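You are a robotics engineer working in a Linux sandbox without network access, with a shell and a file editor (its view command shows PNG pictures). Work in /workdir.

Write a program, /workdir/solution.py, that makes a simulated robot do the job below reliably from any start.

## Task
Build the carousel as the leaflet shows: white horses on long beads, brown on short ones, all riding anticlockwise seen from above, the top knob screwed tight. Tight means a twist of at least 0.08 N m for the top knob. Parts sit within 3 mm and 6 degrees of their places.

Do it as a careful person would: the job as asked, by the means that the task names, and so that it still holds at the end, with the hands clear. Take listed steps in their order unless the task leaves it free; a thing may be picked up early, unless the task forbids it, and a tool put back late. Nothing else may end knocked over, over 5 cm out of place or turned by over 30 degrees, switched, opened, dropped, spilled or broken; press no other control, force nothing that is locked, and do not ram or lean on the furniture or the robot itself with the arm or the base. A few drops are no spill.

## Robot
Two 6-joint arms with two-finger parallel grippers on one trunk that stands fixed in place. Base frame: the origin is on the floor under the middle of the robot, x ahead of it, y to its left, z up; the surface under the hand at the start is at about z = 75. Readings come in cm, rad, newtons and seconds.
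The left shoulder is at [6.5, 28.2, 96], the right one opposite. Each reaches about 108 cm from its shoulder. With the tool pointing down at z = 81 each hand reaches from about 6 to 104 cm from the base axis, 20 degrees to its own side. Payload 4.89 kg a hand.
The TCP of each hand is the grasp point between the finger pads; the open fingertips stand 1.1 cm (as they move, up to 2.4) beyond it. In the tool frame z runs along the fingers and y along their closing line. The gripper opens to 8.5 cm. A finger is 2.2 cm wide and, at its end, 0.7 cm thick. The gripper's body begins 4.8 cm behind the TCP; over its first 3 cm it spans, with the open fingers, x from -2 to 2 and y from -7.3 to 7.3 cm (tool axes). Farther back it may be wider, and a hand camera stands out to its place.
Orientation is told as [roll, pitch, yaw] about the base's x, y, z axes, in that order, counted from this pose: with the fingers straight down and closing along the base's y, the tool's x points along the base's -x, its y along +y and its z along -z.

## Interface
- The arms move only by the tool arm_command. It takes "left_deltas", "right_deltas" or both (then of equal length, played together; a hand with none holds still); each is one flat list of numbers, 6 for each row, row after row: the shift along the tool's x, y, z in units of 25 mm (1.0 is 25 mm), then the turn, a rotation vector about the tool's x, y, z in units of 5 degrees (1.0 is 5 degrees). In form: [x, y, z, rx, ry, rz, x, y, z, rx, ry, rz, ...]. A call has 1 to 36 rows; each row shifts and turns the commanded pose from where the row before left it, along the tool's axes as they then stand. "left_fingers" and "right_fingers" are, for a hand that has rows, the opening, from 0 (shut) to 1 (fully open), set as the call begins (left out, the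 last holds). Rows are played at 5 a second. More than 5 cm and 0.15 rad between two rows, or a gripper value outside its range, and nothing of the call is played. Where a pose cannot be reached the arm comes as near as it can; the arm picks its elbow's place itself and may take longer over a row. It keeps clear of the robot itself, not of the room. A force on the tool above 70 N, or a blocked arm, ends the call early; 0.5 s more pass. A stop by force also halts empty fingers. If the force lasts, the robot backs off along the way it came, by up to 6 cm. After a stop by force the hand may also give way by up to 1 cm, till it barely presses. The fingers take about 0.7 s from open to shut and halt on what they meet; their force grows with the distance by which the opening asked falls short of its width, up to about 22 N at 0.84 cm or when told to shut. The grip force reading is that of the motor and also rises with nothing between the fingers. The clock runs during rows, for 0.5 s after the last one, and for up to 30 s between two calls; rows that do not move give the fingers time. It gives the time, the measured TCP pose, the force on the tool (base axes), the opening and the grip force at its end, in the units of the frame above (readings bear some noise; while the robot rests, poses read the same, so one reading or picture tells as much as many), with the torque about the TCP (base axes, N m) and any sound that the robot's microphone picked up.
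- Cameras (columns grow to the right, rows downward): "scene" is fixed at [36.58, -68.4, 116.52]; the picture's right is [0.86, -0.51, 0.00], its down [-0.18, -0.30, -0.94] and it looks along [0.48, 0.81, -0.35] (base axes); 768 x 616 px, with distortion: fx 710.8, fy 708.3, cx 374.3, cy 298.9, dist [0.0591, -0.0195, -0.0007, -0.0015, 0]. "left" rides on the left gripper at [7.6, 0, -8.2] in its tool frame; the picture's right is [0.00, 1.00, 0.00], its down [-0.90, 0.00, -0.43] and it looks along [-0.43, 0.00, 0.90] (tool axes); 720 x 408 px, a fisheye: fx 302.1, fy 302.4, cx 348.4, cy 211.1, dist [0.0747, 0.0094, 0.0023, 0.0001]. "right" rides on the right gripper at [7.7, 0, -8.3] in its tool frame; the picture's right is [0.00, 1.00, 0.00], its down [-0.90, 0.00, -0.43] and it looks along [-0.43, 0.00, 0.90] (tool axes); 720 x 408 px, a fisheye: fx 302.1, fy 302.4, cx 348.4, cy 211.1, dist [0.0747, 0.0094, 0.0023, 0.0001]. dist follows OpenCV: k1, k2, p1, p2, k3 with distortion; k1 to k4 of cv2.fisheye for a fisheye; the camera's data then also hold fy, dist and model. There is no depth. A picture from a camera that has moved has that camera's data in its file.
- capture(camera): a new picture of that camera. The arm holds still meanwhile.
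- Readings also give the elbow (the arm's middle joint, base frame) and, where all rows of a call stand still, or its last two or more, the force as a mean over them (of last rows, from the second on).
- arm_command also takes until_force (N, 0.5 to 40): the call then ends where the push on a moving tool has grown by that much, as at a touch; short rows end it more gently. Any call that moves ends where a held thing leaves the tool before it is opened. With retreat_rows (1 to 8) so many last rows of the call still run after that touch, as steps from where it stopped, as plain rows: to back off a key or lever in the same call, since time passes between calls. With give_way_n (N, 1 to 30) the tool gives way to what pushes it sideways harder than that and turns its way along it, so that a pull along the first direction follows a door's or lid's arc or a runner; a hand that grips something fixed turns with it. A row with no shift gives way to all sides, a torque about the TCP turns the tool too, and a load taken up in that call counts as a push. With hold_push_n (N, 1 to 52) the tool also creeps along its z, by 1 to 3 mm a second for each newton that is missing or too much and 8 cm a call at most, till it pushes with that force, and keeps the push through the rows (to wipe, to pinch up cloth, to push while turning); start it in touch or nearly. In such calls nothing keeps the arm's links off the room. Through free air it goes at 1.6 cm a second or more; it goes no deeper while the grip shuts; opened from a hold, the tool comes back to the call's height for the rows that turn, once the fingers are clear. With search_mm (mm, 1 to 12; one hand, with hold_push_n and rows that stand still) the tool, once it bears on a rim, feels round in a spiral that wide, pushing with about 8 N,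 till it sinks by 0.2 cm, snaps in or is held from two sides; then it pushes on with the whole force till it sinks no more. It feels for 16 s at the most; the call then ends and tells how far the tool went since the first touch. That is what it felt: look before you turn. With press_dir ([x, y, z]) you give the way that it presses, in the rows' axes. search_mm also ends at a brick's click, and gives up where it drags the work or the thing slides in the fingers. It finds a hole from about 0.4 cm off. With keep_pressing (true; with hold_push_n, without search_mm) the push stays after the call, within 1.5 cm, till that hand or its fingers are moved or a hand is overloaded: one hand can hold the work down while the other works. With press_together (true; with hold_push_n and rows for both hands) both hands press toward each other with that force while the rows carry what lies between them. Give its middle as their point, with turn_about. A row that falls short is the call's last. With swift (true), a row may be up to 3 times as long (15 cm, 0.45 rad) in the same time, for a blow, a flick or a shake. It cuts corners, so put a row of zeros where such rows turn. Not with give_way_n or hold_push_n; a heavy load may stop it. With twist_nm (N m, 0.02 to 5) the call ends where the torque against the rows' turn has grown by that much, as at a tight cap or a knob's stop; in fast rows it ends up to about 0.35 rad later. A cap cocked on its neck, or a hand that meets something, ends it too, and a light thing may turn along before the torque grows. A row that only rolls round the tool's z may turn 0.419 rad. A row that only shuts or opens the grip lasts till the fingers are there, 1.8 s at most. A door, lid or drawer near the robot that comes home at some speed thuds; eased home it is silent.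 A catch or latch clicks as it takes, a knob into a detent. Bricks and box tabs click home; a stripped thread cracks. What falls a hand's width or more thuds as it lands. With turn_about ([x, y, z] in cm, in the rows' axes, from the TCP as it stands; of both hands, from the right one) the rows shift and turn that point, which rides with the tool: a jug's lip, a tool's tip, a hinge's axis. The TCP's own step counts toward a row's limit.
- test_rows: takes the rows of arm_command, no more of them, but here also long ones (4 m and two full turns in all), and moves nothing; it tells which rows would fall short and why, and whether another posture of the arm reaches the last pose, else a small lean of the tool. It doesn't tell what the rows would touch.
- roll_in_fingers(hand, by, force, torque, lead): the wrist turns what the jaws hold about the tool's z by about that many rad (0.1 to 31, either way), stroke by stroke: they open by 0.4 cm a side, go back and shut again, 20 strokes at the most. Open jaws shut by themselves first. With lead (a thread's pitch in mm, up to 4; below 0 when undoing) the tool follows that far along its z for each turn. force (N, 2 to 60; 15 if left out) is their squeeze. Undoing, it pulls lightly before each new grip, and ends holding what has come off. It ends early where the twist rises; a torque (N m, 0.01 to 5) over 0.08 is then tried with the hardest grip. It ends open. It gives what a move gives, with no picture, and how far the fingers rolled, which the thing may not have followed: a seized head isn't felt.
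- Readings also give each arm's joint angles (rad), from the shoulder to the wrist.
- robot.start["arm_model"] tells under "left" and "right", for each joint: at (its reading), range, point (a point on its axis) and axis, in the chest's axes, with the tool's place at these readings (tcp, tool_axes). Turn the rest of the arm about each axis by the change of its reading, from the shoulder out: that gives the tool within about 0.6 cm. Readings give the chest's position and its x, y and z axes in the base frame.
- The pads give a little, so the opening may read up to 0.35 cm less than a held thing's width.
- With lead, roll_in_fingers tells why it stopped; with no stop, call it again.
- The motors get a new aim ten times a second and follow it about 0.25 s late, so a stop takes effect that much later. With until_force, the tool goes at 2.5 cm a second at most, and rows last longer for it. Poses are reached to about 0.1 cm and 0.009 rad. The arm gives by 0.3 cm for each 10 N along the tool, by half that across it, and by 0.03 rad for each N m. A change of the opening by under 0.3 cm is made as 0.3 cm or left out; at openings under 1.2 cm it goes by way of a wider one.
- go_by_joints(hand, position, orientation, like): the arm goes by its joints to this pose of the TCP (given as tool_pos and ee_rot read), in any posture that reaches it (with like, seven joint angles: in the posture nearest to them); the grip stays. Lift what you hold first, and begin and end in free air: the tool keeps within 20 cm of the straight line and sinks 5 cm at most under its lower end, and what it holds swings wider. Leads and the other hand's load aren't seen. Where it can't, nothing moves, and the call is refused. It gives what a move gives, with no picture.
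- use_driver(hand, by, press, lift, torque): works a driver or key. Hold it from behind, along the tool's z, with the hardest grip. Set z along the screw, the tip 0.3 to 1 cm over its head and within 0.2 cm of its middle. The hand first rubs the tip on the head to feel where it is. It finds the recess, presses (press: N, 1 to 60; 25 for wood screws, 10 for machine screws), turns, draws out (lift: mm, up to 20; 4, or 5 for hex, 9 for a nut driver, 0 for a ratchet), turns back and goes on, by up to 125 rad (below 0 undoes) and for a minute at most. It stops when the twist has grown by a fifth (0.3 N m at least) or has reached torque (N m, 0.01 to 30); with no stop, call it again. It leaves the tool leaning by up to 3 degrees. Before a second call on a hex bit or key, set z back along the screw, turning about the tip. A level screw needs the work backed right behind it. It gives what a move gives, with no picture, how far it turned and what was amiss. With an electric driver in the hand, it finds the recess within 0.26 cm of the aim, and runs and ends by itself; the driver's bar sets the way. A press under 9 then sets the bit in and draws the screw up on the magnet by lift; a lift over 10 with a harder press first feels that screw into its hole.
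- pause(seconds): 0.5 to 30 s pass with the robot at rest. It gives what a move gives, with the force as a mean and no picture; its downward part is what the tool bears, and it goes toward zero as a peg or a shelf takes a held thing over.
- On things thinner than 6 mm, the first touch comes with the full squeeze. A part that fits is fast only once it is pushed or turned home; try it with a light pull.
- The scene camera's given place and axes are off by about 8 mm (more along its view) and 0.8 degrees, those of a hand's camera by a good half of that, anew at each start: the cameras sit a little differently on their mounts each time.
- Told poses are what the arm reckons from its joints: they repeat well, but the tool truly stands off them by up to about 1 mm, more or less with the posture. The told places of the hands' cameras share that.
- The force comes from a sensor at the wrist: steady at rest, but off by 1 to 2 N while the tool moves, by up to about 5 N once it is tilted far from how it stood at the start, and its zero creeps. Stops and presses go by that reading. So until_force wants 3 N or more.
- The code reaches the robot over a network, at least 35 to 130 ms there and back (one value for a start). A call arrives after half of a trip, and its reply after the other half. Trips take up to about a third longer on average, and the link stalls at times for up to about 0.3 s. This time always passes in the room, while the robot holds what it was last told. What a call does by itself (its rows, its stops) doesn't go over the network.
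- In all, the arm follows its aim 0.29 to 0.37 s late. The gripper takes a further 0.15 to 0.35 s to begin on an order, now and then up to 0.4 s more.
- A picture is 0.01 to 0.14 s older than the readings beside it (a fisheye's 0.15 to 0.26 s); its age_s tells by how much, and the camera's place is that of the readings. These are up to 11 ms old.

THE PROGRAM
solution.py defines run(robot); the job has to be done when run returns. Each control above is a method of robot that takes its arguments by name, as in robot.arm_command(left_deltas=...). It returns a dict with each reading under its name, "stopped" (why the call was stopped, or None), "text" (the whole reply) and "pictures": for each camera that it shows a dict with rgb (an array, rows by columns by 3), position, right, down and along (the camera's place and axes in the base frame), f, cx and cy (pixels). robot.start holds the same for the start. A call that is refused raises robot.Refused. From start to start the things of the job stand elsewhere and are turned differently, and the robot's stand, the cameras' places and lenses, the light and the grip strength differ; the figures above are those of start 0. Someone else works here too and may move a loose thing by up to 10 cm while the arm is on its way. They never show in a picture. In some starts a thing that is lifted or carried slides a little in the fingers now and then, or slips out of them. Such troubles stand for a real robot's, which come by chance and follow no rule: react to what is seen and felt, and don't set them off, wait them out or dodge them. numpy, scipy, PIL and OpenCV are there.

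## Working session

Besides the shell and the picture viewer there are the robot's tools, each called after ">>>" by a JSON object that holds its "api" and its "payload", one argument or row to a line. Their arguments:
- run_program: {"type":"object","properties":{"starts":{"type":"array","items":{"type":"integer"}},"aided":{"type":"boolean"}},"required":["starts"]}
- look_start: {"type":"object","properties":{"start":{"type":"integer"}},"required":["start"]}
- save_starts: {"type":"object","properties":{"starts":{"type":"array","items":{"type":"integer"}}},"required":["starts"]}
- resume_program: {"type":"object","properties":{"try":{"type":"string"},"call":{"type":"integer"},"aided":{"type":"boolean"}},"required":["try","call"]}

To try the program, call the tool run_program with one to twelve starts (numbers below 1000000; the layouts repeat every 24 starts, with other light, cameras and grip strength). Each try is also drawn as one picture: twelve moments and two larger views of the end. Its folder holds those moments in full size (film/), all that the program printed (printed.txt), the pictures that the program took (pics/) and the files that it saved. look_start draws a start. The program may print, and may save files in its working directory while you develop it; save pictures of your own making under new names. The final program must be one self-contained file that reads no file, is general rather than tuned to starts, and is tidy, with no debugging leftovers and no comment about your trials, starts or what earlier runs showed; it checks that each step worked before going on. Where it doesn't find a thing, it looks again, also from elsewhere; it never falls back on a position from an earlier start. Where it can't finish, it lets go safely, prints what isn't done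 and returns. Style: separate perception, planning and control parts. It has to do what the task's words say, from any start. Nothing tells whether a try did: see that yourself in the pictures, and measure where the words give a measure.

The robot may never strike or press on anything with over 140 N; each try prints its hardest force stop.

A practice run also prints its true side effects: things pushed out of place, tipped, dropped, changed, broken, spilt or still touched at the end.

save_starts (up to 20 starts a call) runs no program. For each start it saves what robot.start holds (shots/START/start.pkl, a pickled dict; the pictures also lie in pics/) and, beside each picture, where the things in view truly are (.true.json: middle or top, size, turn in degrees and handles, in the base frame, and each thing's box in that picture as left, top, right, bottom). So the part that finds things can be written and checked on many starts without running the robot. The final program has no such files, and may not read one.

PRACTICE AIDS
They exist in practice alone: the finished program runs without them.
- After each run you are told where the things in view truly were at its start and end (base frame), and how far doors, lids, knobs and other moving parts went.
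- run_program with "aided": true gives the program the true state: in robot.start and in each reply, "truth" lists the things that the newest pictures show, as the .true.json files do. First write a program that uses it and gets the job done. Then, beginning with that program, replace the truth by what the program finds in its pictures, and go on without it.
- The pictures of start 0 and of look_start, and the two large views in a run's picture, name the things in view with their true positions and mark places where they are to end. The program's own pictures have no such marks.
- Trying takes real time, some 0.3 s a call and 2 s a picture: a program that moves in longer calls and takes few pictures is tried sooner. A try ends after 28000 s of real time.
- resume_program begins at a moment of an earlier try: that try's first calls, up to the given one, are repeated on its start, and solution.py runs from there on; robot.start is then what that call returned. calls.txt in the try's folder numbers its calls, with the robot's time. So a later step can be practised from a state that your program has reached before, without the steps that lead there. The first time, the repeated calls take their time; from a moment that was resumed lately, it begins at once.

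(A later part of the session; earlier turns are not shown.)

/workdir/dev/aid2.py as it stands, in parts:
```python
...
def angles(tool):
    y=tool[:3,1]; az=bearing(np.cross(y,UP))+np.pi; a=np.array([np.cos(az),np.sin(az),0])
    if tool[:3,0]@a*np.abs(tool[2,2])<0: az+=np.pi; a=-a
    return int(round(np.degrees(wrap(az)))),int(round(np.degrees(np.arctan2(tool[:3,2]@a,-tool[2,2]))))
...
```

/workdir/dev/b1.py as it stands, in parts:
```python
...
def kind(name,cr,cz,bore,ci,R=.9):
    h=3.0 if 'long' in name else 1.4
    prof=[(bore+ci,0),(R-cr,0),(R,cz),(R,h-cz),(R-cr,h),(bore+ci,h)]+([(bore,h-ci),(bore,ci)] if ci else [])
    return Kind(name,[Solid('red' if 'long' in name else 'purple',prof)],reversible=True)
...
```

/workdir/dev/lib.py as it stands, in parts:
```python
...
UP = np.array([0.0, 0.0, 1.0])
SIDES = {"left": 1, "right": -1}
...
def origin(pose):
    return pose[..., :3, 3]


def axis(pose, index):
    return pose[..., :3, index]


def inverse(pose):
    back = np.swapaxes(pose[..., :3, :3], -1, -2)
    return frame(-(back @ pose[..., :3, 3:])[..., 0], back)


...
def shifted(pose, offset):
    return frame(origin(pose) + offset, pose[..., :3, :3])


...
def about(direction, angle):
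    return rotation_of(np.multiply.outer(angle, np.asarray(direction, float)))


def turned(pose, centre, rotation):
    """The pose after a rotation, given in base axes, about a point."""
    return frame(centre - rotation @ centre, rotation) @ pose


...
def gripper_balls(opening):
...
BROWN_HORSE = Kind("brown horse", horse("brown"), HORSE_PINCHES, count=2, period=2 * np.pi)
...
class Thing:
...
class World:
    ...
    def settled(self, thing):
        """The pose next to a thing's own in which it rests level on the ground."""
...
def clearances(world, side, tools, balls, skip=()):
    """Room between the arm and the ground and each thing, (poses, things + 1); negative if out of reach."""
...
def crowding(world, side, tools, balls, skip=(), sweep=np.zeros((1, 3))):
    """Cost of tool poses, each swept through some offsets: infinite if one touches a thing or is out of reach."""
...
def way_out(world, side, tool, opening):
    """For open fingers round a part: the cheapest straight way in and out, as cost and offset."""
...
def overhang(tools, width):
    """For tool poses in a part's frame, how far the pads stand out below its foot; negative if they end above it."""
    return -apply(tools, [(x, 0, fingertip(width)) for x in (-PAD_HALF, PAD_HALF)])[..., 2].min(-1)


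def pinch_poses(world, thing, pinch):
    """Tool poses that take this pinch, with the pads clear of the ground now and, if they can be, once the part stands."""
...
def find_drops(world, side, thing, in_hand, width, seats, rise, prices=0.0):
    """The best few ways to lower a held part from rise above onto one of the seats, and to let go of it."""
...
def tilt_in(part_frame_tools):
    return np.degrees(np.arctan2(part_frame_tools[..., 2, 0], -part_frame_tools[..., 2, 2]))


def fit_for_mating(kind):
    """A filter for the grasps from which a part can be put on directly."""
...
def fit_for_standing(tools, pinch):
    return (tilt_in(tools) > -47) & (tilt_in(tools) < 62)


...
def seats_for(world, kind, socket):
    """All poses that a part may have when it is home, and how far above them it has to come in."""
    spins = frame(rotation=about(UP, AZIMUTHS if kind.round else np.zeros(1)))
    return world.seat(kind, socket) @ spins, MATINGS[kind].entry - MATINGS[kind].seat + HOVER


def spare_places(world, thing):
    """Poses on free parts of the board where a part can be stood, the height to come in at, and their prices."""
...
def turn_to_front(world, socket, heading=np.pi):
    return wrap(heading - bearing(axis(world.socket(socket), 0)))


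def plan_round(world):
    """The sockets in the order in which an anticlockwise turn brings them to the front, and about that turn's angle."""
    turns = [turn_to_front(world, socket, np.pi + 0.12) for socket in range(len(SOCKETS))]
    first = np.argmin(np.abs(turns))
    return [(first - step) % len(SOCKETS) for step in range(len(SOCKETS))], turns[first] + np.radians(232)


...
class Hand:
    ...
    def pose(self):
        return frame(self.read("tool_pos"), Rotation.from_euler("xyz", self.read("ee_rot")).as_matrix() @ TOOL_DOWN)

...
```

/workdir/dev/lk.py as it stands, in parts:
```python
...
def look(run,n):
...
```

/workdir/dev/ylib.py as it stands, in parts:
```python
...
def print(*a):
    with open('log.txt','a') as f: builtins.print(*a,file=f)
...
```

```bash
cd /workdir; cat src/70_job.py src/45_close.py
```

```text
# =============================================================================
# CONTROL: the leaflet's steps
# =============================================================================

ENTRY_GAP, LEAN_TOLERANCE, HEADING_TOLERANCE = 0.25, 0.3, np.radians(2.5)
KNOB_GRIP, KNOB_OPENING, KNOB_TRAVEL, KNOB_STEP, TIGHT = 2.9, 4.3, 0.65, 0.3, 0.105


class Builder(Workshop):
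    """Puts the carousel together."""

    def turn_deck(self, angle):
        while abs(angle) > 0.06:
            drag = plan_drag(self.world, angle)
            if drag is None:
                raise Trouble("no pole can be reached to turn the deck")
            log("DRAG", drag.socket, drag.grasp.side, angles(drag.grasp.tool), np.degrees([drag.angle, angle]), drag.follow, f"cost {drag.grasp.cost:.1f}")  # DEV
            hand, before = self.reach_for(drag.grasp), self.world.socket(drag.socket)
            if measure_deck(self.world, hand.look()) is None:
                raise Mislaid("the deck isn't as it was left")
            now = self.world.socket(drag.socket)
            self.grip(hand, shifted(drag.grasp.tool, origin(now) - origin(before)), drag.grasp)
            turn = drag.angle - bearing(axis(inverse(before) @ now, 0))
            steps = np.linspace(0, turn, 2 + int(abs(turn) / 0.07))[1:]
            blocked = hand.follow(drag_poses(self.world, drag.socket, hand.aim, steps, drag.follow), until_force=8)
            pole = apply(hand.pose, [UP * (fingertip(hand.width) - drag.grasp.pinch.depth)])[0]
            hand.release(drag.grasp.opening)
            self.world.move_carousel(turn=wrap(bearing(pole - self.world.centre) - bearing(axis(now, 0))))
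            hand.shift(way_out(self.world, hand.side, hand.aim, drag.grasp.opening)[1], 1.2)
            if blocked:
                raise Mislaid("the deck doesn't turn freely")
            angle -= drag.angle

    def line_up(self, hand, socket):
        """See the held part and its entry in one picture; gives the drop and the entry."""
        kind = hand.load.thing.kind
        for attempt in range(4):
            drop = self.choose_drop(hand, *seats_for(self.world, kind, socket))
            places = standoffs(shifted(drop.tool, drop.rise * UP), kind)
            places = places[clearances(self.world, hand.side, places, *self.shape_of(hand)).min(1) > 0.15]
            if not len(places):
                break
            log("LINE UP", kind.name, socket, angles(drop.tool), f"cost {drop.cost:.1f} open {drop.opening:.1f}", drop.way, len(places))  # DEV
            self.travel(hand, places[attempt // 2 % len(places)])
            view = hand.look()
            steady = self.check_load(hand, view)
            entry = measure_entry(self.world, view, kind, socket)
            if entry is None and attempt >= 2:
                entry = origin(self.world.seat(kind, socket)) + (MATINGS[kind].entry - MATINGS[kind].seat) * UP
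            if steady and entry is not None:
                return drop, entry
        raise Mislaid(f"the {kind.name} can't be lined up")

    def thread(self, hand, tool, entry, attempt):
        """Feel for the entry from this pose over it; tells whether the part went in."""
        mating = MATINGS[hand.load.thing.kind]
        mouth = apply(hand.load.in_hand, [mating.mouth * UP])[0]
        for offset in dither(tool, attempt):
            hand.move(shifted(tool, offset), 0.6)
            hand.trim(shifted(tool, offset), mouth)
            hand.shift(-(ENTRY_GAP + mating.lead) * UP, 0.12, until_force=4)
            depth = entry[2] - apply(hand.pose, [mouth])[0, 2]
            log("   peck", offset, f"depth {depth:.2f}", apply(hand.pose, [mouth])[0] - entry)  # DEV
            if depth > mating.lead - 0.3:
                return True
            hand.shift(UP * (tool[2, 3] - hand.aim[2, 3]))
        return False

    def slide_home(self, hand, home):
        """Lower a threaded part to its seat, easing it sideways where it binds; tells whether it got there."""
        if hand.pose[2, 3] < home[2, 3] + 0.15:
            return True
        for _ in range(4):
            free = hand.read("force")
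            if not hand.move(shifted(home, 0.3 * UP), 0.5, until_force=5):
                hand.trim(shifted(home, 0.3 * UP), within=0.06)
                hand.lower(home)
            log("   home", origin(hand.pose) - origin(home))  # DEV
            if hand.pose[2, 3] < home[2, 3] + 0.3:
                return True
            ease = 0.07 * unit((hand.read("force") - free) * (1, 1, 0))
            home = shifted(home, ease)
            hand.shift(0.3 * UP + ease)
        return False

    def put_on(self, hand, socket):
        """Bring the held part to its seat, let go of it and see that it is there."""
        load, kind = hand.load, hand.load.thing.kind
        mating = MATINGS[kind]
        for attempt in range(4):
            drop, entry = self.line_up(hand, socket)
            seat = self.world.seat(kind, socket)
            home = holding_upright(drop.tool, load.in_hand, kind, seat)
            hover = shifted(home, entry + HOVER * UP - origin(seat))
            self.travel(hand, hover)
            if self.thread(hand, shifted(hover, (ENTRY_GAP - HOVER - mating.mouth) * UP), entry, attempt) and self.slide_home(hand, home):
                break
            hand.move(hover, 1.0)
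        else:
            raise Trouble(f"the {kind.name} doesn't go on")
        self.let_go(hand, drop)
        load.thing.pose = home @ load.in_hand
        self.world.mount(load.thing, socket)
        if not self.is_seated(hand, load, drop, socket):
            self.world.unmount(load.thing, socket)
            self.survey()
            if kind not in self.missing():
                raise Trouble(f"the {kind.name} didn't stay on")
            self.world.things.append(load.thing)
            self.world.mount(load.thing, socket)

    def is_seated(self, hand, load, drop, socket):
        """Look at a part just put on, from farther off if need be, and turn a horse that heads askew."""
        thing, backed = load.thing, False
        for _ in range(4):
            view = hand.look()
            if socket is not None or thing.kind is DECK:
                measure_deck(self.world, view, doubt=0.08)
            result = measure_seated(self.world, view, thing)
            if result.support < TRUSTED - 0.08 or result.pose[2, 3] > thing.pose[2, 3] + 0.35:
                if backed:
                    return False
                backed = True
                self.travel(hand, shifted(hand.aim, 3 * unit(UP - axis(hand.aim, 2))))
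                continue
            askew = 0.0 if thing.kind.round else bearing(axis(inverse(thing.pose) @ result.pose, 0))
            if abs(askew) < HEADING_TOLERANCE:
                break
            log("   STRAIGHTEN", np.degrees(askew))  # DEV
            tool = turned(thing.pose, origin(thing.pose), about(UP, askew)) @ inverse(load.in_hand)
            self.grip(hand, tool, Grasp(hand.side, load.pinch, tool, drop.opening, 0.0, drop.way))
            hand.follow(circling(hand.aim, origin(thing.pose), -askew))
            self.let_go(hand, drop)
        return True

    def make_room(self, kind):
        """Move a part of this kind, or one that stands by it, to where it is easy to take."""
        things = self.world.of(kind)
        plans = [plan_staging(self.world, thing, self.shunned) for thing in things if kind not in (POLE, DECK, CANOPY)]
        plan = min(filter(None, plans), key=lambda entry: entry.cost, default=None)
        plan = plan or next(filter(None, (plan_staging(self.world, thing, self.shunned) for thing in neighbours(self.world, things))), None)
        if plan is None:
            self.shunned.clear()
            raise Mislaid(f"no {kind.name} can be taken")
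        self.set_aside(self.fetch(plan))

    def persist(self, step, tries):
        """Repeat a step till it tells that it is done, tidying up after each trouble."""
        last = None
        for _ in range(tries):
            try:
                if step():
                    return
            except Trouble as trouble:
                log("TROUBLE", type(trouble).__name__, trouble)  # DEV
                last = trouble
                if not self.empty_hands() or isinstance(trouble, Mislaid):
                    self.survey()
        raise Trouble(str(last or "a step makes no headway"))

    def clear_the_way(self):
        def step():
            plan = plan_clearing(self.world, self.shunned)
            if plan:
                self.set_aside(self.fetch(plan))
            return plan is None
        with contextlib.suppress(Trouble):
            self.persist(step, 10)

    def install(self, kind, socket=None):
        def step():
            if not self.world.of(kind):
                raise Mislaid(f"no {kind.name} is to be seen")
            plan = plan_mating(self.world, kind, socket, self.shunned)
            if plan is None:
                self.make_room(kind)
            elif plan.turn:
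                self.turn_deck(plan.turn)
            else:
                self.put_on(self.fetch(plan), socket)
            return len(self.world.of(kind, loose=False)) > count
        count = len(self.world.of(kind, loose=False))
        self.persist(lambda: len(self.world.of(kind, loose=False)) > count or step(), 12)

    def fill_sockets(self, level):
        """Give each socket its pole, its bead or its horse, while the deck is turned on anticlockwise."""
        order, self.world.turn_to_come = plan_round(self.world)
        for socket in order:
            self.install(STACKS[socket][level], socket)

    def finish_turn(self):
        """Bring the deck near the angle that the horses' headings were set for."""
        with contextlib.suppress(Trouble):
            self.persist(lambda: abs(self.world.turn_to_come) < 0.85 or self.turn_deck(self.world.turn_to_come), 3)

    def right_pole(self, socket):
        """Look at a pole, and set it upright by its top if it leans; tells whether it was left alone."""
        plan = plan_righting(self.world, socket, self.shunned)
        if plan is None:
            return True
        grasp, before = plan[0], origin(self.world.socket(socket))
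        hand = self.reach_for(*plan)
        top = measure_entry(self.world, hand.look(), WHITE_HORSE, socket)
        pivot = origin(self.world.seat(POLE, socket)) + POLE_PIVOT * UP
        log("RIGHT", socket, grasp.side, angles(grasp.tool), f"cost {grasp.cost:.1f}", None if top is None else top - pivot)  # DEV
        if top is None:
            self.shunned.append(grasp.tool)
            raise Trouble("a pole's top isn't to be seen")
        if np.linalg.norm((top - pivot)[:2]) < LEAN_TOLERANCE:
            return True
        upright = shifted(grasp.tool, origin(self.world.socket(socket)) - before)
        leaning = turned(upright, pivot, swing_between(UP, top - pivot))
        self.travel(hand, shifted(leaning, grasp.way))
        self.grip(hand, leaning, grasp)
        hand.move(upright, 0.15)
        hand.trim(upright, within=0.08)
        self.let_go(hand, grasp)
        return False

    def right_poles(self):
        for socket in range(len(SOCKETS)):
            with contextlib.suppress(Trouble):
                self.persist(lambda: self.right_pole(socket), 4)

    def twist(self, hand, angle, press, step=0.1, **options):
        """Turn the gripped knob, pressing it lightly down."""
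        down = (hand.aim[:3, :3].T @ -UP).tolist()
        return hand.follow(circling(hand.aim, self.world.centre, angle, step), hold_push_n=press, press_dir=down, **options)

    def grip_knob(self, hand, tool):
        """Swing the open fingers round the knob to a pose and shut them; gives the reading of a light press."""
        hand.release(KNOB_OPENING)
        swing = wrap(bearing(axis(tool, 2)) - bearing(axis(hand.aim, 2)))
        hand.follow(turned(tool, self.world.centre, about(UP, np.linspace(-swing, 0, 2 + int(abs(swing) / 0.13)))))
        hand.trim(tool, within=0.1)
        press = float(np.clip(hand.read("force")[2] + 2.0, 1.0, 6.0))
        if not hand.pinch(KNOB.pinches[0].width):
            raise Trouble("the knob isn't on the spindle")
        return press

    def holding_twist(self, hand, tool):
        """How hard the knob resists a slow turn: the torque under load less that with open fingers."""
        press, loaded, free = self.grip_knob(hand, tool), [], []
        for angle in (-0.1, -0.04, -0.04):
            self.twist(hand, angle, press, 0.03)
            loaded.append(hand.read("torque")[2])
            hand.rest()
            loaded.append(hand.read("torque")[2])
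        hand.release(KNOB_OPENING)
        for _ in range(6):
            hand.rest()
            free.append(hand.read("torque")[2])
        log("   TWIST", np.array(loaded), np.array(free), np.mean(loaded[2:]) - np.mean(free))  # DEV
        return np.mean(loaded[2:]) - np.mean(free)

    def is_tight(self, hand, tool):
        """Test the knob, and once more if the answer is close."""
        twist = self.holding_twist(hand, tool)
        return twist > TIGHT + 0.02 or twist > TIGHT - 0.02 and self.holding_twist(hand, tool) > TIGHT - 0.02

    def screw_knob(self):
        """Turn the knob clockwise till it is tight, in short steps, since from then on the whole carousel turns along."""
        top = self.world.seat(KNOB)[2, 3] + KNOB_GRIP
        side, first, last = plan_strokes(self.world, top)
        hand = self.reach_for(Grasp(side, KNOB.pinches[0], knob_tool(self.world, first, top), KNOB_OPENING, 0.0, 4 * UP))
        measure_spindle(self.world, hand.look())
        hand.move(knob_tool(self.world, first, top), 0.5, until_force=6)
        height, usual = top, [[] for _ in np.arange(last, first, KNOB_STEP)]
        for _ in range(int(12 * 2 * np.pi / (first - last))):
            press, before = self.grip_knob(hand, knob_tool(self.world, first, height)), hand.pose[2, 3]
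            for readings in usual:
                stopped = self.twist(hand, (last - first) / len(usual), press, twist_nm=0.2)
                torque = hand.read("torque")[2]
                resists = stopped or len(readings) > 0 and torque > np.median(readings) + 0.08
                if resists:
                    break
                readings.append(torque)
            height = np.clip(height + hand.pose[2, 3] - before, top - KNOB_TRAVEL, top)
            log("   stroke", f"height {height:.2f} press {press:.1f}", [float(r[-1]) for r in usual if r], resists)  # DEV
            if resists and self.is_tight(hand, knob_tool(self.world, (first + last) / 2, height)):
                hand.shift(4 * UP)
                return
        raise Trouble("the knob doesn't come tight")

    def steps(self):
        """The leaflet's steps in their order, each with its name."""
        return [("finding the parts", self.survey),
                ("the deck", lambda: (self.clear_the_way(), self.install(DECK))),
                ("the column", lambda: (self.clear_the_way(), self.install(COLUMN))),
                ("the poles", lambda: self.fill_sockets(0)),
                ("the beads", lambda: self.fill_sockets(1)),
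                ("the horses", lambda: (self.fill_sockets(2), self.finish_turn(), self.right_poles())),
                ("the canopy", lambda: self.install(CANOPY)),
                ("the top knob", lambda: self.install(KNOB)),
                ("screwing the knob tight", self.screw_knob)]

    def stand_clear(self):
        self.empty_hands()
        for hand in self.hands.values() if self.world else ():
            if hand.width < KNOB_OPENING - 1:
                hand.release(hand.width + 1.2)
            self.park(hand)


def run(robot):
    builder = Builder(robot)
    steps = builder.steps()
    attach(builder, robot)  # DEV
    try:
        while steps:
            steps[0][1]()
            steps.pop(0)
            note_world(builder)  # DEV
        print("The carousel is built and its knob is tight.")
    except (Trouble, robot.Refused) as trouble:
        print(f"Stopped: {trouble}. Not done: {', '.join(name for name, _ in steps)}.")
    builder.stand_clear()
# =============================================================================
# PERCEPTION: close looks with the working hand's camera
# =============================================================================

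TRUSTED = 0.33


def examine(world, thing, view):
    """A loose part's pose from close by, or None if it isn't where it was."""
    others = [other for other in world.things if other is not thing]
    poses = [thing.pose]
    if thing.kind is SHORT_BEAD:
        foot = thing.middle * (1, 1, 0) + UP * world.ground(thing.middle[None])[0]
        poses = unlike(thing.kind, [thing.pose, *shifted(thing.kind.resting(np.pi / 4), foot)], 5)
    spread = ON_GROUND * (1, 1, 1, 1, 1, max(1.0, 5 / thing.kind.radius) if not thing.upright else 1)
    result = best_fit((fit(Thing(thing.kind, pose), [view], others, frame(thing.middle), spread) for pose in poses), good=0.7)
    log("   examine", thing.kind.name, result, Thing(thing.kind, result.pose).middle - thing.middle)  # DEV
    return result.pose if result.support > TRUSTED + 0.07 else None


def strayed(world, view, near):
    """The loose parts round a point that are in plain view but no longer at their places."""
    gone = []
    for thing in world.things:
        if thing.loose and 0.1 < np.linalg.norm(thing.middle - near) < 18 + thing.kind.radius:
            result = fit(thing, [view], world.things, frame(thing.middle), ON_GROUND)
            log("   near", thing.kind.name, result) if result.support < 0.45 else None  # DEV
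            if result.seen > 25 and result.support < 0.22:
                gone.append(thing)
    return gone


def likelier(usual, other):
    """Of two fits the first, unless the other is clearly better; the more it is turned, the clearer."""
    turn = angle_between(axis(usual.pose, 2), axis(other.pose, 2))
    return other if other.support > usual.support + 0.12 + 0.2 * min(turn, 0.5) else usual


def measure_held(view, kind, pinch, in_hand):
    """A held part's pose in the tool's frame, or None if it isn't in the fingers."""
    thing = Thing(kind, view.tool @ in_hand)
    pivot = frame(apply(thing.pose, [pinch.centre])[0], view.tool[:3, :3])
    turn = np.clip(0.008 * kind.radius, 0.012, 0.035)
    steady = np.array([0.15, 0.08 if kind.round else 0.2, 0.15, turn, turn, turn])
    result = fit(thing, [view], [], pivot, steady)
    log("   held", kind.name, result, origin(inverse(thing.pose) @ result.pose), np.degrees(rotation_vector((inverse(thing.pose) @ result.pose)[:3, :3])))  # DEV
    if result.support < 0.62:
        slid = [Thing(kind, shifted(turned(thing.pose, origin(pivot), about(axis(pivot, 1), swing)), -drop * UP))
                for drop in (0.2, 0.9) for swing in (0, -0.2, 0.2, -0.4, 0.4)]
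        other = best_fit((fit(trial, [view], [], pivot, np.array([0.3, 0.1, 0.3, 0.04, 0.1, 0.04])) for trial in slid), good=0.75)
        log("   slid?", other, origin(inverse(thing.pose) @ other.pose), np.degrees(rotation_vector((inverse(thing.pose) @ other.pose)[:3, :3])))  # DEV
        result = likelier(result, other)
    if result.support < 0.5 and not kind.round:
        swung = [Thing(kind, turned(thing.pose, origin(pivot), about(way, swing)))
                 for swing in (0.25, -0.25, 0.5, -0.5, 0.8, -0.8) for way in (UP, axis(pivot, 0), axis(pivot, 2))]
        other = best_fit((fit(trial, [view], [], pivot, np.array([0.25, 0.2, 0.25, 0.1, 0.1, 0.1])) for trial in swung), good=0.65)
        log("   swung?", other, origin(inverse(thing.pose) @ other.pose), np.degrees(rotation_vector((inverse(thing.pose) @ other.pose)[:3, :3])))  # DEV
        result = likelier(result, other)
    return inverse(view.tool) @ result.pose if result.support > TRUSTED - 0.08 else None


def measure_spindle(world, view):
    """The top of the spindle, or None. The world's carousel follows what is seen."""
    top = world.centre + SPINDLE_TOP * UP
    guide = (world.of(CANOPY, loose=False) or [world.base])[0]
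    result = fit(guide, [view], world.things, frame(top), np.array([0.2, 0.2, 0.03, 0.005, 0.005, 0]))
    log("   spindle", result, apply(result.pose @ inverse(guide.pose), [top])[0])  # DEV
    if result.support < TRUSTED:
        return None
    seen = apply(result.pose @ inverse(guide.pose), [top])[0]
    world.move_carousel(seen - top)
    return seen


def measure_deck(world, view, doubt=0.05):
    """The deck's pose, or None. The world's carousel follows what is seen."""
    deck = world.deck
    result = fit(deck, [view], world.things, deck.pose, np.array([0.2, 0.2, 0.04, 0.006, 0.006, doubt]))
    log("   deck", result, origin(result.pose), np.degrees(bearing(axis(inverse(deck.pose) @ result.pose, 0))))  # DEV
    if result.support < TRUSTED:
        return None
    world.move_carousel(origin(result.pose) - origin(deck.pose), bearing(axis(inverse(deck.pose) @ result.pose, 0)))
    return result.pose


def measure_pole(world, view, socket):
    """The top of a pole, which has some play in its socket, or None."""
    pole = Thing(POLE, world.seat(POLE, socket))
    others = [thing for thing in world.things if thing is not world.stacks[socket][0]]
    result = fit(pole, [view], others, frame(origin(pole.pose) + POLE_PIVOT * UP), np.array([0.04, 0.04, 0.02, 0.03, 0.03, 0]))
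    log("   pole", result, apply(result.pose, [POLE.height * UP])[0], "lean", result.pose[:2, 2] * 10)  # DEV
    return apply(result.pose, [POLE.height * UP])[0] if result.support > TRUSTED - 0.08 else None


def measure_entry(world, view, kind, socket):
    """The point where a part is to meet the spindle, its socket or its pole, or None."""
    if socket is None:
        return measure_spindle(world, view)
    deck = measure_deck(world, view)
    if kind is POLE:
        return None if deck is None else apply(deck @ SOCKETS[socket], [SOCKET_TOP * UP])[0]
    return measure_pole(world, view, socket)


def measure_seated(world, view, thing):
    """The fit of a part that should be home."""
    turn = 0.1 if thing.kind.period else 0.0
    result = fit(thing, [view], world.things, frame(thing.middle), np.array([0.15, 0.15, 0.12, 0.02, 0.02, turn]))
    log("   seated", thing.kind.name, result, origin(result.pose) - origin(thing.pose), np.degrees(rotation_vector(result.pose[:3, :3] @ thing.pose[:3, :3].T)))  # DEV
    return result


def find_deck_again(world, views):
    """Bring the world's carousel to the place and the turn that the views show."""
    deck = world.deck
    views, spread = best_views(views, deck), np.array([0.2, 0.2, 0.02, 0.003, 0.003, 0.08])
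    trials = [Thing(DECK, turned(deck.pose, world.centre, about(UP, turn))) for turn in (0, 0.25, -0.25, 0.5, -0.5, 0.75)]
    others = [thing for thing in world.things if thing not in world.carousel]
    fits = [fit(trial, views, others, deck.pose, spread) for trial in trials]
    result = max(fits, key=lambda entry: entry.support + 0.03 * (entry is fits[0]))
    log("   deck again", [str(f) for f in fits], np.degrees(bearing(axis(inverse(deck.pose) @ result.pose, 0))))  # DEV
    if result.support > TRUSTED:
        world.move_carousel(origin(result.pose) - origin(deck.pose), wrap(bearing(axis(inverse(deck.pose) @ result.pose, 0)), np.pi / 2))
```

```bash
cd /workdir; cat dev/aid2.py dev/lk.py build.py; ls dev
```

```text
import builtins, pickle, time, os, traceback
np.set_printoptions(precision=2,suppress=True,linewidth=200)
DEV={'looks':0,'calls':0}
KINDS={k.name:k for k in LOOSE_KINDS+[BASE,HOLDER,STOP,PEG,RAILS,LEAFLET]}
def log(*a):
    with open('log.txt','a') as f: builtins.print(*a,file=f)
def angles(tool):
    y=tool[:3,1]; az=bearing(np.cross(y,UP))+np.pi; a=np.array([np.cos(az),np.sin(az),0])
    if tool[:3,0]@a*np.abs(tool[2,2])<0: az+=np.pi; a=-a
    return int(round(np.degrees(wrap(az)))),int(round(np.degrees(np.arctan2(tool[:3,2]@a,-tool[2,2]))))
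def show(h,poses,options):
    L=h.reading; x=[l for l in L['text'].split('\n') if not l.startswith(('left','right','clock','chest','truth','stopped')) and l.strip()]
    log('      .%d'%DEV['calls'],h.side[0],'t',L['clock'],'n',len(poses)-1,h.read('tool_pos'),'e',origin(h.pose)-origin(poses[-1]),'F',h.read('force'),h.read('torque')[2],'w',h.width,','.join(k[:9] for k in options),(L['stopped'] or '')[:70],' | '.join(x)[:200])
def state(b):
    w=b.world
    S=dict(calls=DEV['calls'],mounts={s:h.mount for s,h in b.hands.items()},aims={s:h.aim for s,h in b.hands.items()})
    if w:
        S.update(board=w.board,things=[(t.kind.name,t.pose,t.loose) for t in w.things],carousel=[w.things.index(t) for t in w.carousel],stacks=[[w.things.index(t) for t in s] for s in w.stacks],
            loads={s:(w.things.index(h.load.thing),vars(h.load.pinch),h.load.in_hand,h.load.width) for s,h in b.hands.items() if h.load and h.load.thing in w.things})
    return S
def world_from(S):
    w=World(S['board']); w.things=[Thing(KINDS[n],p,l) for n,p,l in S['things']]; w.base=w.things[0]
    w.carousel=[w.things[i] for i in S['carousel']]; w.stacks=[[w.things[i] for i in s] for s in S['stacks']]
    return w
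def keep(h,picture):
    d=dict(picture); d['rgb']=cv2.imencode('.png',np.asarray(d['rgb']))[1]; T=DEV.get('truth') or []
    if isinstance(T,dict): T=T['things']
    d.update(side=h.side,tool=h.pose,width=h.width,state=state(DEV['b']),truth=T)
    os.makedirs('looks',exist_ok=True); pickle.dump(d,open('looks/%03d.pkl'%DEV['looks'],'wb'))
    tip=apply(h.pose,[(0,0,1.5)])[0]
    near=sorted(T,key=lambda t:np.linalg.norm(np.array(t['centre'])-tip))[:3] if h.mount is not None and tip[2]<100 else []
    log('   LOOK',DEV['looks'],'call',DEV['calls'],'cpu %.0f'%time.process_time(),'; '.join('%s %s y%d t%d z%.1f'%(t['name'].split()[-1],t['centre'],t['yaw'],t['tilt'],t['foot_top_z'][0]) for t in near)); DEV['looks']+=1
def note_world(b):
    w=b.world
    log('WORLD call',DEV['calls'],w.centre,'; '.join('%s %s%s'%(t.kind.name,t.middle.round(1),'' if t.upright else ' lying') for t in w.things if t.loose))
    pickle.dump(state(b),open('state_%04d.pkl'%DEV['calls'],'wb'))
def attach(b,robot):
    DEV['b']=b
    class Counting:
        start=robot.start
        def __getattr__(s,name):
            def call(**k):
                r=getattr(robot,name)(**k); DEV['calls']+=1
                if name=='capture': DEV['truth']=r.get('truth')
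                return r
            return call
    for h in b.hands.values(): h.robot=Counting()
_run=run
def run(robot):
    try: _run(robot)
    except Exception: log(traceback.format_exc()); print('CRASH')
"""helpers to replay looks"""
import sys,os,pickle,time,glob; sys.path[:0]=['/workdir/dev','/workdir']
import lib
from lib import *
exec(open('/workdir/dev/aid2.py').read().split('_run=run')[0])
lib.log=print
src=open('/workdir/dev/data.py').read(); exec(src[src.index('def overlay'):])
def look(run,n):
    d=pickle.load(open(f'/workdir/runs/{run}/looks/{n:03d}.pkl','rb')); d['rgb']=cv2.imdecode(d['rgb'],1)
    m=d['state']['mounts'][d['side']]
    v=View(d,d['tool'],d['width'],np.eye(4) if m is None else m); v.truth=d['truth']; v.S=d['state']; v.side=d['side']
    w=world_from(v.S) if 'board' in v.S else None
    v.load=None
    if w and v.side in v.S['loads']:
        i,p,ih,wd=v.S['loads'][v.side]; v.load=Load(w.things[i],Pinch(**p),ih,wd)
    return v,w
def full(v): return np.ascontiguousarray(v.rgb[:,:,::-1])
if __name__=='__main__':
    sheet([label(full(look(a.split(':')[0],int(a.split(':')[1]))[0]),a) for a in sys.argv[1:]],2)
import glob,sys
files=sorted(glob.glob('/workdir/src/[0-9]*.py'))
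def text(upto='99',extra=()):
    return ('\n\n\n'.join(open(f).read().strip('\n') for f in [f for f in files if f.split('/')[-1][:2]<=upto]+list(extra))+'\n')
def final():
    import re
    t='\n'.join(l for l in text().split('\n') if not l.endswith('# DEV'))
    t=t.replace(', np.sqrt(np.diag(doubt)) * spread)',')')
    return re.sub(r'\n{4,}','\n\n\n',t)
if __name__=='__main__':
    upto=sys.argv[1] if len(sys.argv)>1 else '99'
    open('/workdir/solution.py','w').write(final() if upto=='final' else text(upto,sys.argv[2:]))
    open('/workdir/dev/lib.py','w').write(text())
aid.py
aid2.py
b1.py
c0.py
c1.py
c2.py
cal004.pkl
cal005.pkl
col1.pkl
col1.py
col2.py
crop.py
data.py
e1.py
e10.py
e2.py
e3.py
e4.py
e5.py
e5lib.py
e6.py
e7.py
e8.py
e9.py
early.py
ed.py
exp.py
f1.py
f2.py
f3.py
f4.py
fake.py
fake2.py
h1.py
h2.py
k0.py
l1.py
l2.py
l3.py
lib.py
lk.py
m1.py
m2.py
meas.py
mont.py
o1.py
p1.py
p2.py
p3.py
p4.py
p5.py
p6.py
p7.py
q1.py
q2.py
q3.py
q4.py
q5.py
resume.py
sv.py
t1.py
t2.py
t3.py
w1.py
xlib.py
ylib.py
```

```bash
cd /workdir; grep -n "TROUBLE\|FETCH\|ASIDE\|LINE UP" runs/018_start71/log.txt | cut -c1-170 | tail -50; grep -n "LOOK 6[0-6] " runs/018_start71/log.txt | cut -c1-250
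```

```text
147:FETCH pole [73.98 24.38 81.21] left (-156, 30) w 0.8 open 2.3 cost 0.2 [1.06 0.47 4.35]
155:LINE UP pole 1 (-46, 30) cost 0.3 open 2.2 [-0.81  0.84  4.35] 8
183:FETCH pole [74.   19.39 81.2 ] left (-24, 30) w 0.8 open 2.3 cost 0.2 [-1.06  0.47  4.35]
193:LINE UP pole 0 (-33, 30) cost 0.3 open 2.2 [-0.99  0.62  4.35] 8
227:FETCH pole [74.  14.4 81.2] left (-36, 30) w 0.8 open 2.3 cost 0.2 [-0.94  0.68  4.35]
237:LINE UP pole 3 (-36, 30) cost 0.2 open 2.2 [-0.95  0.67  4.35] 8
269:FETCH pole [74.01  9.41 81.19] left (-36, 30) w 0.8 open 2.3 cost 0.2 [-0.94  0.68  4.35]
279:LINE UP pole 2 (-38, 30) cost 0.2 open 2.2 [-0.91  0.72  4.35] 8
300:FETCH short bead [66.83  2.11 76.59] left (0, 38) w 1.8 open 3.3 cost 0.8 [-1.47 -0.    4.25]
310:LINE UP short bead 3 (-2, 38) cost 1.7 open 3.1 [-1.46  0.04  4.26] 8
329:FETCH long bead [65.   10.46 77.4 ] left (168, 38) w 1.8 open 3.3 cost 0.6 [ 1.43 -0.3   4.25]
338:LINE UP long bead 2 (-44, 38) cost 1.2 open 3.2 [-1.07  1.01  4.25] 8
369:FETCH short bead [72.13  0.5  76.6 ] left (-48, 38) w 1.8 open 3.3 cost 0.8 [-0.98  1.09  4.25]
373:TROUBLE Mislaid a part is no longer where it was seen
408:FETCH short bead [68.72  8.28 76.6 ] left (-168, 38) w 1.8 open 3.3 cost 0.9 [0.  0.  4.5]
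416:LINE UP short bead 1 (-35, 38) cost 1.6 open 3.1 [-1.2   0.84  4.26] 8
450:FETCH long bead [ 64.9  -20.75  77.4 ] right (156, 38) w 1.8 open 3.3 cost 0.6 [ 1.34 -0.6   4.25]
460:LINE UP long bead 0 (-3, 38) cost 1.3 open 3.1 [-1.47  0.09  4.25] 8
481:FETCH brown horse [ 89.98 -14.2   78.7 ] right (0, 38) w 5.1 open 6.6 cost 2.0 [-4.37 -0.01  1.09]
489:TROUBLE Trouble the part can't be set down as it is held
529:FETCH brown horse [97.02 11.43 77.8 ] left (-61, 60) w 1.5 open 3.0 cost 1.1 [-1.11  1.96  3.9 ]
539:ASIDE brown horse [66.98  4.47 75.9 ] (-48, 59) cost 1.6
547:FETCH brown horse [66.97  4.58 78.7 ] left (-138, 50) w 5.1 open 6.6 cost 0.9 [2.56 2.31 2.89]
555:LINE UP brown horse 1 (51, 50) cost 1.9 open 6.5 [-2.17 -2.69  2.88] 8
574:FETCH white horse [67.31 -6.24 78.71] left (-74, 50) w 5.1 open 6.6 cost 1.0 [-0.93  3.32  2.89]
582:LINE UP white horse 0 (-39, 50) cost 0.6 open 6.5 [-2.7   2.15  2.89] 8
601:FETCH brown horse [ 92.29 -14.48  77.32] right (174, -17) w 5.2 open 6.5 cost 1.3 [-0.67  0.08  4.45]
613:ASIDE brown horse [67.54 -4.91 76.65] (-150, -28) cost 8.6
621:FETCH brown horse [69.93 -3.57 76.65] left (-152, -1) w 5.2 open 6.5 cost 1.4 [-0.05 -0.    4.5 ]
632:ASIDE brown horse [67.27 -4.24 76.65] (-164, -1) cost 7.6
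640:FETCH brown horse [70.   -3.58 76.65] right (-168, -8) w 5.2 open 6.5 cost 1.3 [-0.32 -0.07  4.49]
651:ASIDE brown horse [67.36 -4.53 76.65] (-156, -9) cost 8.2
659:FETCH brown horse [70.01 -3.52 76.65] right (-161, -1) w 5.2 open 6.5 cost 1.4 [-0.05 -0.01  4.5 ]
669:ASIDE brown horse [67.56 -4.94 76.65] (-149, -1) cost 7.9
677:FETCH brown horse [69.99 -3.5  76.65] right (-152, 1) w 5.2 open 6.5 cost 1.4 [0.04 0.04 4.5 ]
687:ASIDE brown horse [67.31 -4.37 76.65] (-165, 1) cost 8.0
695:FETCH brown horse [70.   -3.52 76.65] right (-165, -7) w 5.2 open 6.5 cost 1.3 [-0.27 -0.09  4.49]
707:ASIDE brown horse [67.46 -4.76 76.65] (-153, -7) cost 7.9
715:FETCH brown horse [70.01 -3.53 76.65] left (-156, -4) w 5.2 open 6.5 cost 1.3 [-0.15 -0.05  4.5 ]
726:ASIDE brown horse [67.24 -4.1  76.65] (-168, -5) cost 7.7
734:FETCH brown horse [69.97 -3.56 76.65] left (-171, -6) w 5.2 open 6.5 cost 1.3 [-0.25 -0.05  4.49]
744:ASIDE brown horse [67.18 -3.44 76.65] (177, -7) cost 7.7
752:FETCH brown horse [70.03 -3.54 76.65] left (175, -9) w 5.2 open 6.5 cost 1.4 [-0.36  0.03  4.49]
762:ASIDE brown horse [67.27 -2.83 76.65] (163, -9) cost 7.7
770:FETCH brown horse [69.99 -3.5  76.65] right (162, 1) w 5.2 open 6.5 cost 1.4 [ 0.05 -0.    4.5 ]
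781:ASIDE brown horse [67.49 -2.24 76.65] (150, 1) cost 7.9
789:FETCH brown horse [70.   -3.57 76.65] left (151, -8) w 5.2 open 6.5 cost 1.4 [-0.26  0.15  4.49]
800:ASIDE brown horse [67.31 -2.69 76.65] (163, -8) cost 7.7
808:FETCH brown horse [69.93 -3.55 76.65] left (160, -5) w 5.2 open 6.5 cost 1.3 [-0.18  0.04  4.5 ]
819:ASIDE brown horse [67.21 -3.14 76.65] (172, -5) cost 7.7
462:   LOOK 60 call 379 cpu 59 bead [76.5, 3.4, 92.0] y150 t0 z90.5; pole [81.3, 3.1, 84.2] y78 t0 z78.9; column [84.9, -0.5, 85.7] y-5 t0 z81.5
477:   LOOK 61 call 390 cpu 60 pole [81.3, 3.1, 84.2] y77 t0 z78.9; bead [81.4, 3.1, 81.8] y153 t0 z80.3; column [85.0, -0.5, 85.7] y-6 t0 z81.5
483:   LOOK 62 call 393 cpu 60 horse [90.0, -14.2, 78.7] y-90 t0 z75.9; bead [88.6, -4.2, 81.8] y-135 t0 z80.3; bead [81.3, -4.2, 81.0] y-12 t0 z80.3
490:   LOOK 63 call 399 cpu 60 horse [90.0, -14.2, 81.5] y-90 t4 z78.5; bead [88.6, -4.2, 81.8] y-135 t0 z80.3; pole [88.6, -4.2, 84.2] y83 t0 z78.9
492:   LOOK 64 call 401 cpu 61 horse [90.0, -14.2, 81.5] y-90 t4 z78.5; bead [88.6, -4.2, 81.8] y-135 t0 z80.3; pole [88.6, -4.2, 84.2] y83 t0 z78.9
499:   LOOK 65 call 409 cpu 61 
501:   LOOK 66 call 412 cpu 61 
```

```bash
cd /workdir; sed -n 481,500p runs/018_start71/log.txt | cut -c1-260; cat > dev/r1.py <<'EOF'
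from lk import *
v,w=look('018_start71',63)
L=v.load
print('in_hand',L.in_hand,L.width)
print('overhang',overhang(inverse(L.in_hand),L.width), tilt_in(inverse(L.in_hand)[None]))
for s in range(4): print(s,[t.kind.name for t in w.stacks[s]], np.degrees(turn_to_front(w,s)))
for sock in (1,3):
    seats,rise=seats_for(w,L.thing.kind,sock)
    tools=seats@inverse(L.in_hand)
    print(sock,angles(tools[0]),origin(tools[0]))
    col=shifted(tools[0],np.linspace(0,rise,6)[:,None]*UP)
    r=clearances(w,'right',col,gripper_balls(L.width),[L.thing])
    things=[t for t in w.things if t is not L.thing]
    print(r.min(1),[ (['ground']+[t.kind.name for t in things])[i] for i in r.argmin(1)])
seats,rise,prices=spare_places(w,L.thing)
tools=seats@inverse(L.in_hand)
r=clearances(w,'right',tools,gripper_balls(L.width),[L.thing])
print(np.sort(r.min(1))[::-1][:20], prices.min())
print(np.sort(r[:,0])[::-1][:20])
EOF
cd dev; python r1.py
```

```text
FETCH brown horse [ 89.98 -14.2   78.7 ] right (0, 38) w 5.1 open 6.6 cost 2.0 [-4.37 -0.01  1.09]
      .391 r t 787.7 n 20 [ 84.35 -13.71  79.75] e [-0.02  0.01  0.06] F [-0.5 -0.9  0.1] 0.08 w 6.59 right_fin  
   LOOK 62 call 393 cpu 60 horse [90.0, -14.2, 78.7] y-90 t0 z75.9; bead [88.6, -4.2, 81.8] y-135 t0 z80.3; bead [81.3, -4.2, 81.0] y-12 t0 z80.3
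   examine brown horse [sup 0.83 n 291] [-0.02 -0.04  0.04]
      .394 r t 790.1 n 1 [ 84.35 -13.74  79.74] e [-0.    0.02  0.01] F [-0.7 -0.6  0.3] 0.07 w 6.59   
      .395 r t 792.8 n 10 [ 88.75 -13.82  78.67] e [ 0.03 -0.07  0.03] F [-0.2 -0.6 -0.2] 0.05 w 6.59 until_for  
      .396 r t 795.0 n 1 [ 88.74 -13.82  78.68] e [ 0.01 -0.05  0.03] F [-0.3 -0.5  0.1] 0.03 w 5.13 right_fin  
      .397 r t 796.3 n 3 [ 88.73 -13.85  81.29] e [ 0.   -0.07  0.04] F [ 0.  -0.2 -0.5] 0.0 w 5.13   
TROUBLE Trouble the part can't be set down as it is held
   LOOK 63 call 399 cpu 60 horse [90.0, -14.2, 81.5] y-90 t4 z78.5; bead [88.6, -4.2, 81.8] y-135 t0 z80.3; pole [88.6, -4.2, 84.2] y83 t0 z78.9
   held brown horse [sup 0.90 n 252] [ 0.16 -0.04  0.26] [-0.43 -3.9  -0.39]
   LOOK 64 call 401 cpu 61 horse [90.0, -14.2, 81.5] y-90 t4 z78.5; bead [88.6, -4.2, 81.8] y-135 t0 z80.3; pole [88.6, -4.2, 84.2] y83 t0 z78.9
   held brown horse [sup 0.91 n 258] [ 0.01 -0.    0.01] [-0.03 -0.1  -0.02]
      .402 r t 801.4 n 16 [ 88.76 -13.83  79.39] e [ 0.03 -0.03  4.39] F [-0.1 -0.4  0.1] 0.04 w 5.08 until_for stopped in row 7 (right hand): the force on the tool changed by as muc 
      .403 r t 802.8 n 1 [ 88.69 -13.78  79.41] e [-0.07  0.05  0.02] F [-0.3 -0.7 -0.1] 0.05 w 6.48 right_fin  
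      .404 r t 804.1 n 3 [ 88.73 -13.79  83.88] e [-0.02  0.03 -0.01] F [ 0.  -0.3 -0.4] 0.02 w 6.48   
      .406 r t 814.8 n 46 [ 52.93 -38.83 108.1 ] e [-0.07  0.17  0.1 ] F [ 0.5 -0.5 -0.2] 0.04 w 6.48   
      .407 l t 820.1 n 23 [ 63.62  24.58 107.18] e [-0.06 -0.06 -0.04] F [0.7 0.  0.2] 0.03 w 8.53 left_fing  
   LOOK 65 call 409 cpu 61 
      .410 l t 824.5 n 12 [ 75.89  27.39 103.8 ] e [0.03 0.05 0.  ] F [0.8 0.3 0.5] 0.05 w 8.53 left_fing  
in_hand [[-0.    0.79  0.62 -0.72]
 [ 1.    0.   -0.    0.35]
 [-0.    0.62 -0.79  2.91]
 [ 0.    0.    0.    1.  ]] 5.13
overhang -0.39041502686736207 [38.06]
0 ['pole', 'long bead'] 45.24358418359954
1 ['pole', 'short bead'] -44.75641581640041
2 ['pole', 'long bead'] -134.75641581640045
3 ['pole', 'short bead'] 135.24358418359958
1 (45, 38) [80.09 -4.85 82.94]
[1.21 1.5  1.5  1.5  1.5  1.5 ] ['short bead', 'base', 'base', 'base', 'base', 'base']
3 (-135, 38) [89.7   3.71 82.94]
[-9. -9. -9. -9. -9. -9.] ['ground', 'ground', 'ground', 'ground', 'ground', 'ground']
[0.29 0.29 0.29 0.29 0.29 0.29 0.29 0.29 0.29 0.29 0.29 0.29 0.29 0.29 0.29 0.29 0.29 0.29 0.29 0.29] 0.9608959205607359
[0.29 0.29 0.29 0.29 0.29 0.29 0.29 0.29 0.29 0.29 0.29 0.29 0.29 0.29 0.29 0.29 0.29 0.29 0.29 0.29]
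```

```bash
cd /workdir; cat > dev/r1.py <<'EOF'
from lk import *
for n in (63,64):
    v,w=look('018_start71',n)
    L=v.load
    w.turn_to_come=plan_round(w)[1]; print(plan_round(w))
    seats,rise=seats_for(w,L.thing.kind,1)
    print(find_drops(w,'right',L.thing,L.in_hand,L.width,seats,rise))
    tools=seats@inverse(L.in_hand)
    before=L.thing.pose; L.thing.pose=seats[0]
    for spare in (1.4,0.7,0.3):
        r=clearances(w,'right',tools,gripper_balls(L.width+spare))
        print(spare,[(n,round(x,2)) for n,x in zip(['ground']+[t.kind.name for t in w.things],r[0]) if x<1])
        print(way_out(w,'right',tools[0],L.width+spare))
    L.thing.pose=before
    print(len(find_drops(w,'right',L.thing,L.in_hand,L.width,*spare_places(w,L.thing))))
EOF
cd dev; python r1.py
```

```text
([np.int64(1), np.int64(0), np.int64(3), np.int64(2)], np.float64(3.3880170472389928))
[]
1.4 [('brown horse', np.float64(-0.03))]
(np.float64(inf), array([-0.92, -1.14,  4.25]))
0.7 [('brown horse', np.float64(-0.05))]
(np.float64(inf), array([-0.92, -1.14,  4.25]))
0.3 [('brown horse', np.float64(-0.07))]
(np.float64(inf), array([-0.92, -1.14,  4.25]))
0
([np.int64(1), np.int64(0), np.int64(3), np.int64(2)], np.float64(3.3880170472389928))
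[Drop(tool=array([[ 0.52,  0.78,  0.34, 80.19],
       [ 0.59, -0.62,  0.52, -4.97],
       [ 0.62, -0.07, -0.78, 82.72],
       [ 0.  ,  0.  ,  0.  ,  1.  ]]), part=array([[ 0.78,  0.63, -0.  , 81.2 ],
       [-0.63,  0.78, -0.  , -4.23],
       [-0.  ,  0.  ,  1.  , 80.2 ],
       [ 0.  ,  0.  ,  0.  ,  1.  ]]), rise=9.9, opening=6.529999999999999, way=array([-1.55, -2.35,  3.51]), cost=np.float64(0.9913984515302783))]
1.4 [('brown horse', np.float64(0.18))]
(np.float64(0.7802619342597054), array([-1.55, -2.35,  3.51]))
0.7 [('brown horse', np.float64(0.2))]
(np.float64(0.80662391559303), array([-1.55, -2.35,  3.51]))
0.3 [('brown horse', np.float64(0.02))]
(np.float64(1.149177318758835), array([-1.55, -2.35,  3.51]))
0
```

```bash
cd /workdir; cat > dev/r2.py <<'EOF'
from lk import *
v,w=look('018_start71',87)
lib.log=lambda *a:None
t=[t for t in w.things if t.loose and t.kind is BROWN_HORSE][0]
print(t.pose,t.middle)
for flip in (0,1):
  if flip: t.pose=w.settled(Thing(t.kind,turned(t.pose,t.middle,about(axis(t.pose,0),np.pi))))
  print('up',t.pose[2,:3])
  pinch=t.kind.pinches[0]
  tools=pinch_poses(w,t,pinch)
  rel=inverse(t.pose)@tools
  for tool,r in zip(tools,rel):
    if not fit_for_standing(r[None],pinch)[0]: continue
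    c=[crowding(w,s,tool[None],gripper_balls(pinch.width+1.5))[0] for s in SIDES]
    room=[clearances(w,s,tool[None],gripper_balls(pinch.width+1.5))[0] for s in SIDES]
    nm=['ground']+[x.kind.name for x in w.things]
    d=[len(find_drops(w,s,t,inverse(r),pinch.width,*spare_places(w,t))) for s in SIDES]
    print(angles(tool),'tilt_in %.0f over %.2f'%(tilt_in(r),overhang(r,pinch.width)),np.round(c,1),[(nm[x.argmin()],round(x.min(),2)) for x in room],d,fit_for_mating(t.kind)(r[None],pinch))
EOF
cd dev; python r2.py
```

```text
[[ 0.54 -0.    0.84 67.49]
 [-0.84 -0.    0.54 -4.95]
 [ 0.   -1.   -0.   76.65]
 [ 0.    0.    0.    1.  ]] [69.93 -3.57 76.65]
up [ 0. -1. -0.]
(32, -45) tilt_in 45 over -0.25 [inf inf] [('pole', np.float64(-2.7)), ('ground', np.float64(-9.0))] [3, 3] [ True]
(32, -38) tilt_in 52 over -0.17 [inf inf] [('long bead', np.float64(-1.48)), ('long bead', np.float64(-1.48))] [3, 3] [ True]
(32, -30) tilt_in 60 over -0.10 [inf inf] [('white horse', np.float64(-1.63)), ('white horse', np.float64(-1.63))] [3, 3] [ True]
(-148, 45) tilt_in -45 over -0.25 [inf inf] [('pole', np.float64(-2.7)), ('ground', np.float64(-9.0))] [3, 3] [False]
(-148, 50) tilt_in -40 over -0.32 [inf inf] [('pole', np.float64(-3.59)), ('ground', np.float64(-9.0))] [3, 3] [False]
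(-148, 55) tilt_in -35 over -0.39 [inf inf] [('pole', np.float64(-3.68)), ('ground', np.float64(-9.0))] [3, 3] [False]
(-148, 60) tilt_in -30 over -0.46 [inf inf] [('white horse', np.float64(-3.84)), ('ground', np.float64(-9.0))] [3, 3] [False]
up [0. 1. 0.]
(32, 45) tilt_in -45 over -0.25 [0.9 0.8] [('ground', np.float64(0.37)), ('ground', np.float64(0.37))] [3, 3] [False]
(32, 50) tilt_in -40 over -0.32 [1.2 1.1] [('brown horse', np.float64(0.32)), ('brown horse', np.float64(0.32))] [3, 3] [False]
(32, 55) tilt_in -35 over -0.39 [1.7 1.7] [('brown horse', np.float64(0.15)), ('brown horse', np.float64(0.15))] [3, 3] [False]
(32, 60) tilt_in -30 over -0.46 [inf inf] [('brown horse', np.float64(-0.01)), ('brown horse', np.float64(-0.01))] [3, 3] [False]
(-148, -45) tilt_in 45 over -0.25 [0.9 0.6] [('ground', np.float64(0.37)), ('ground', np.float64(0.37))] [3, 3] [False]
(-148, -38) tilt_in 52 over -0.17 [0.7 0.5] [('ground', np.float64(0.4)), ('ground', np.float64(0.4))] [3, 3] [False]
(-148, -30) tilt_in 60 over -0.10 [0.6 0.5] [('ground', np.float64(0.43)), ('ground', np.float64(0.43))] [3, 3] [False]
```

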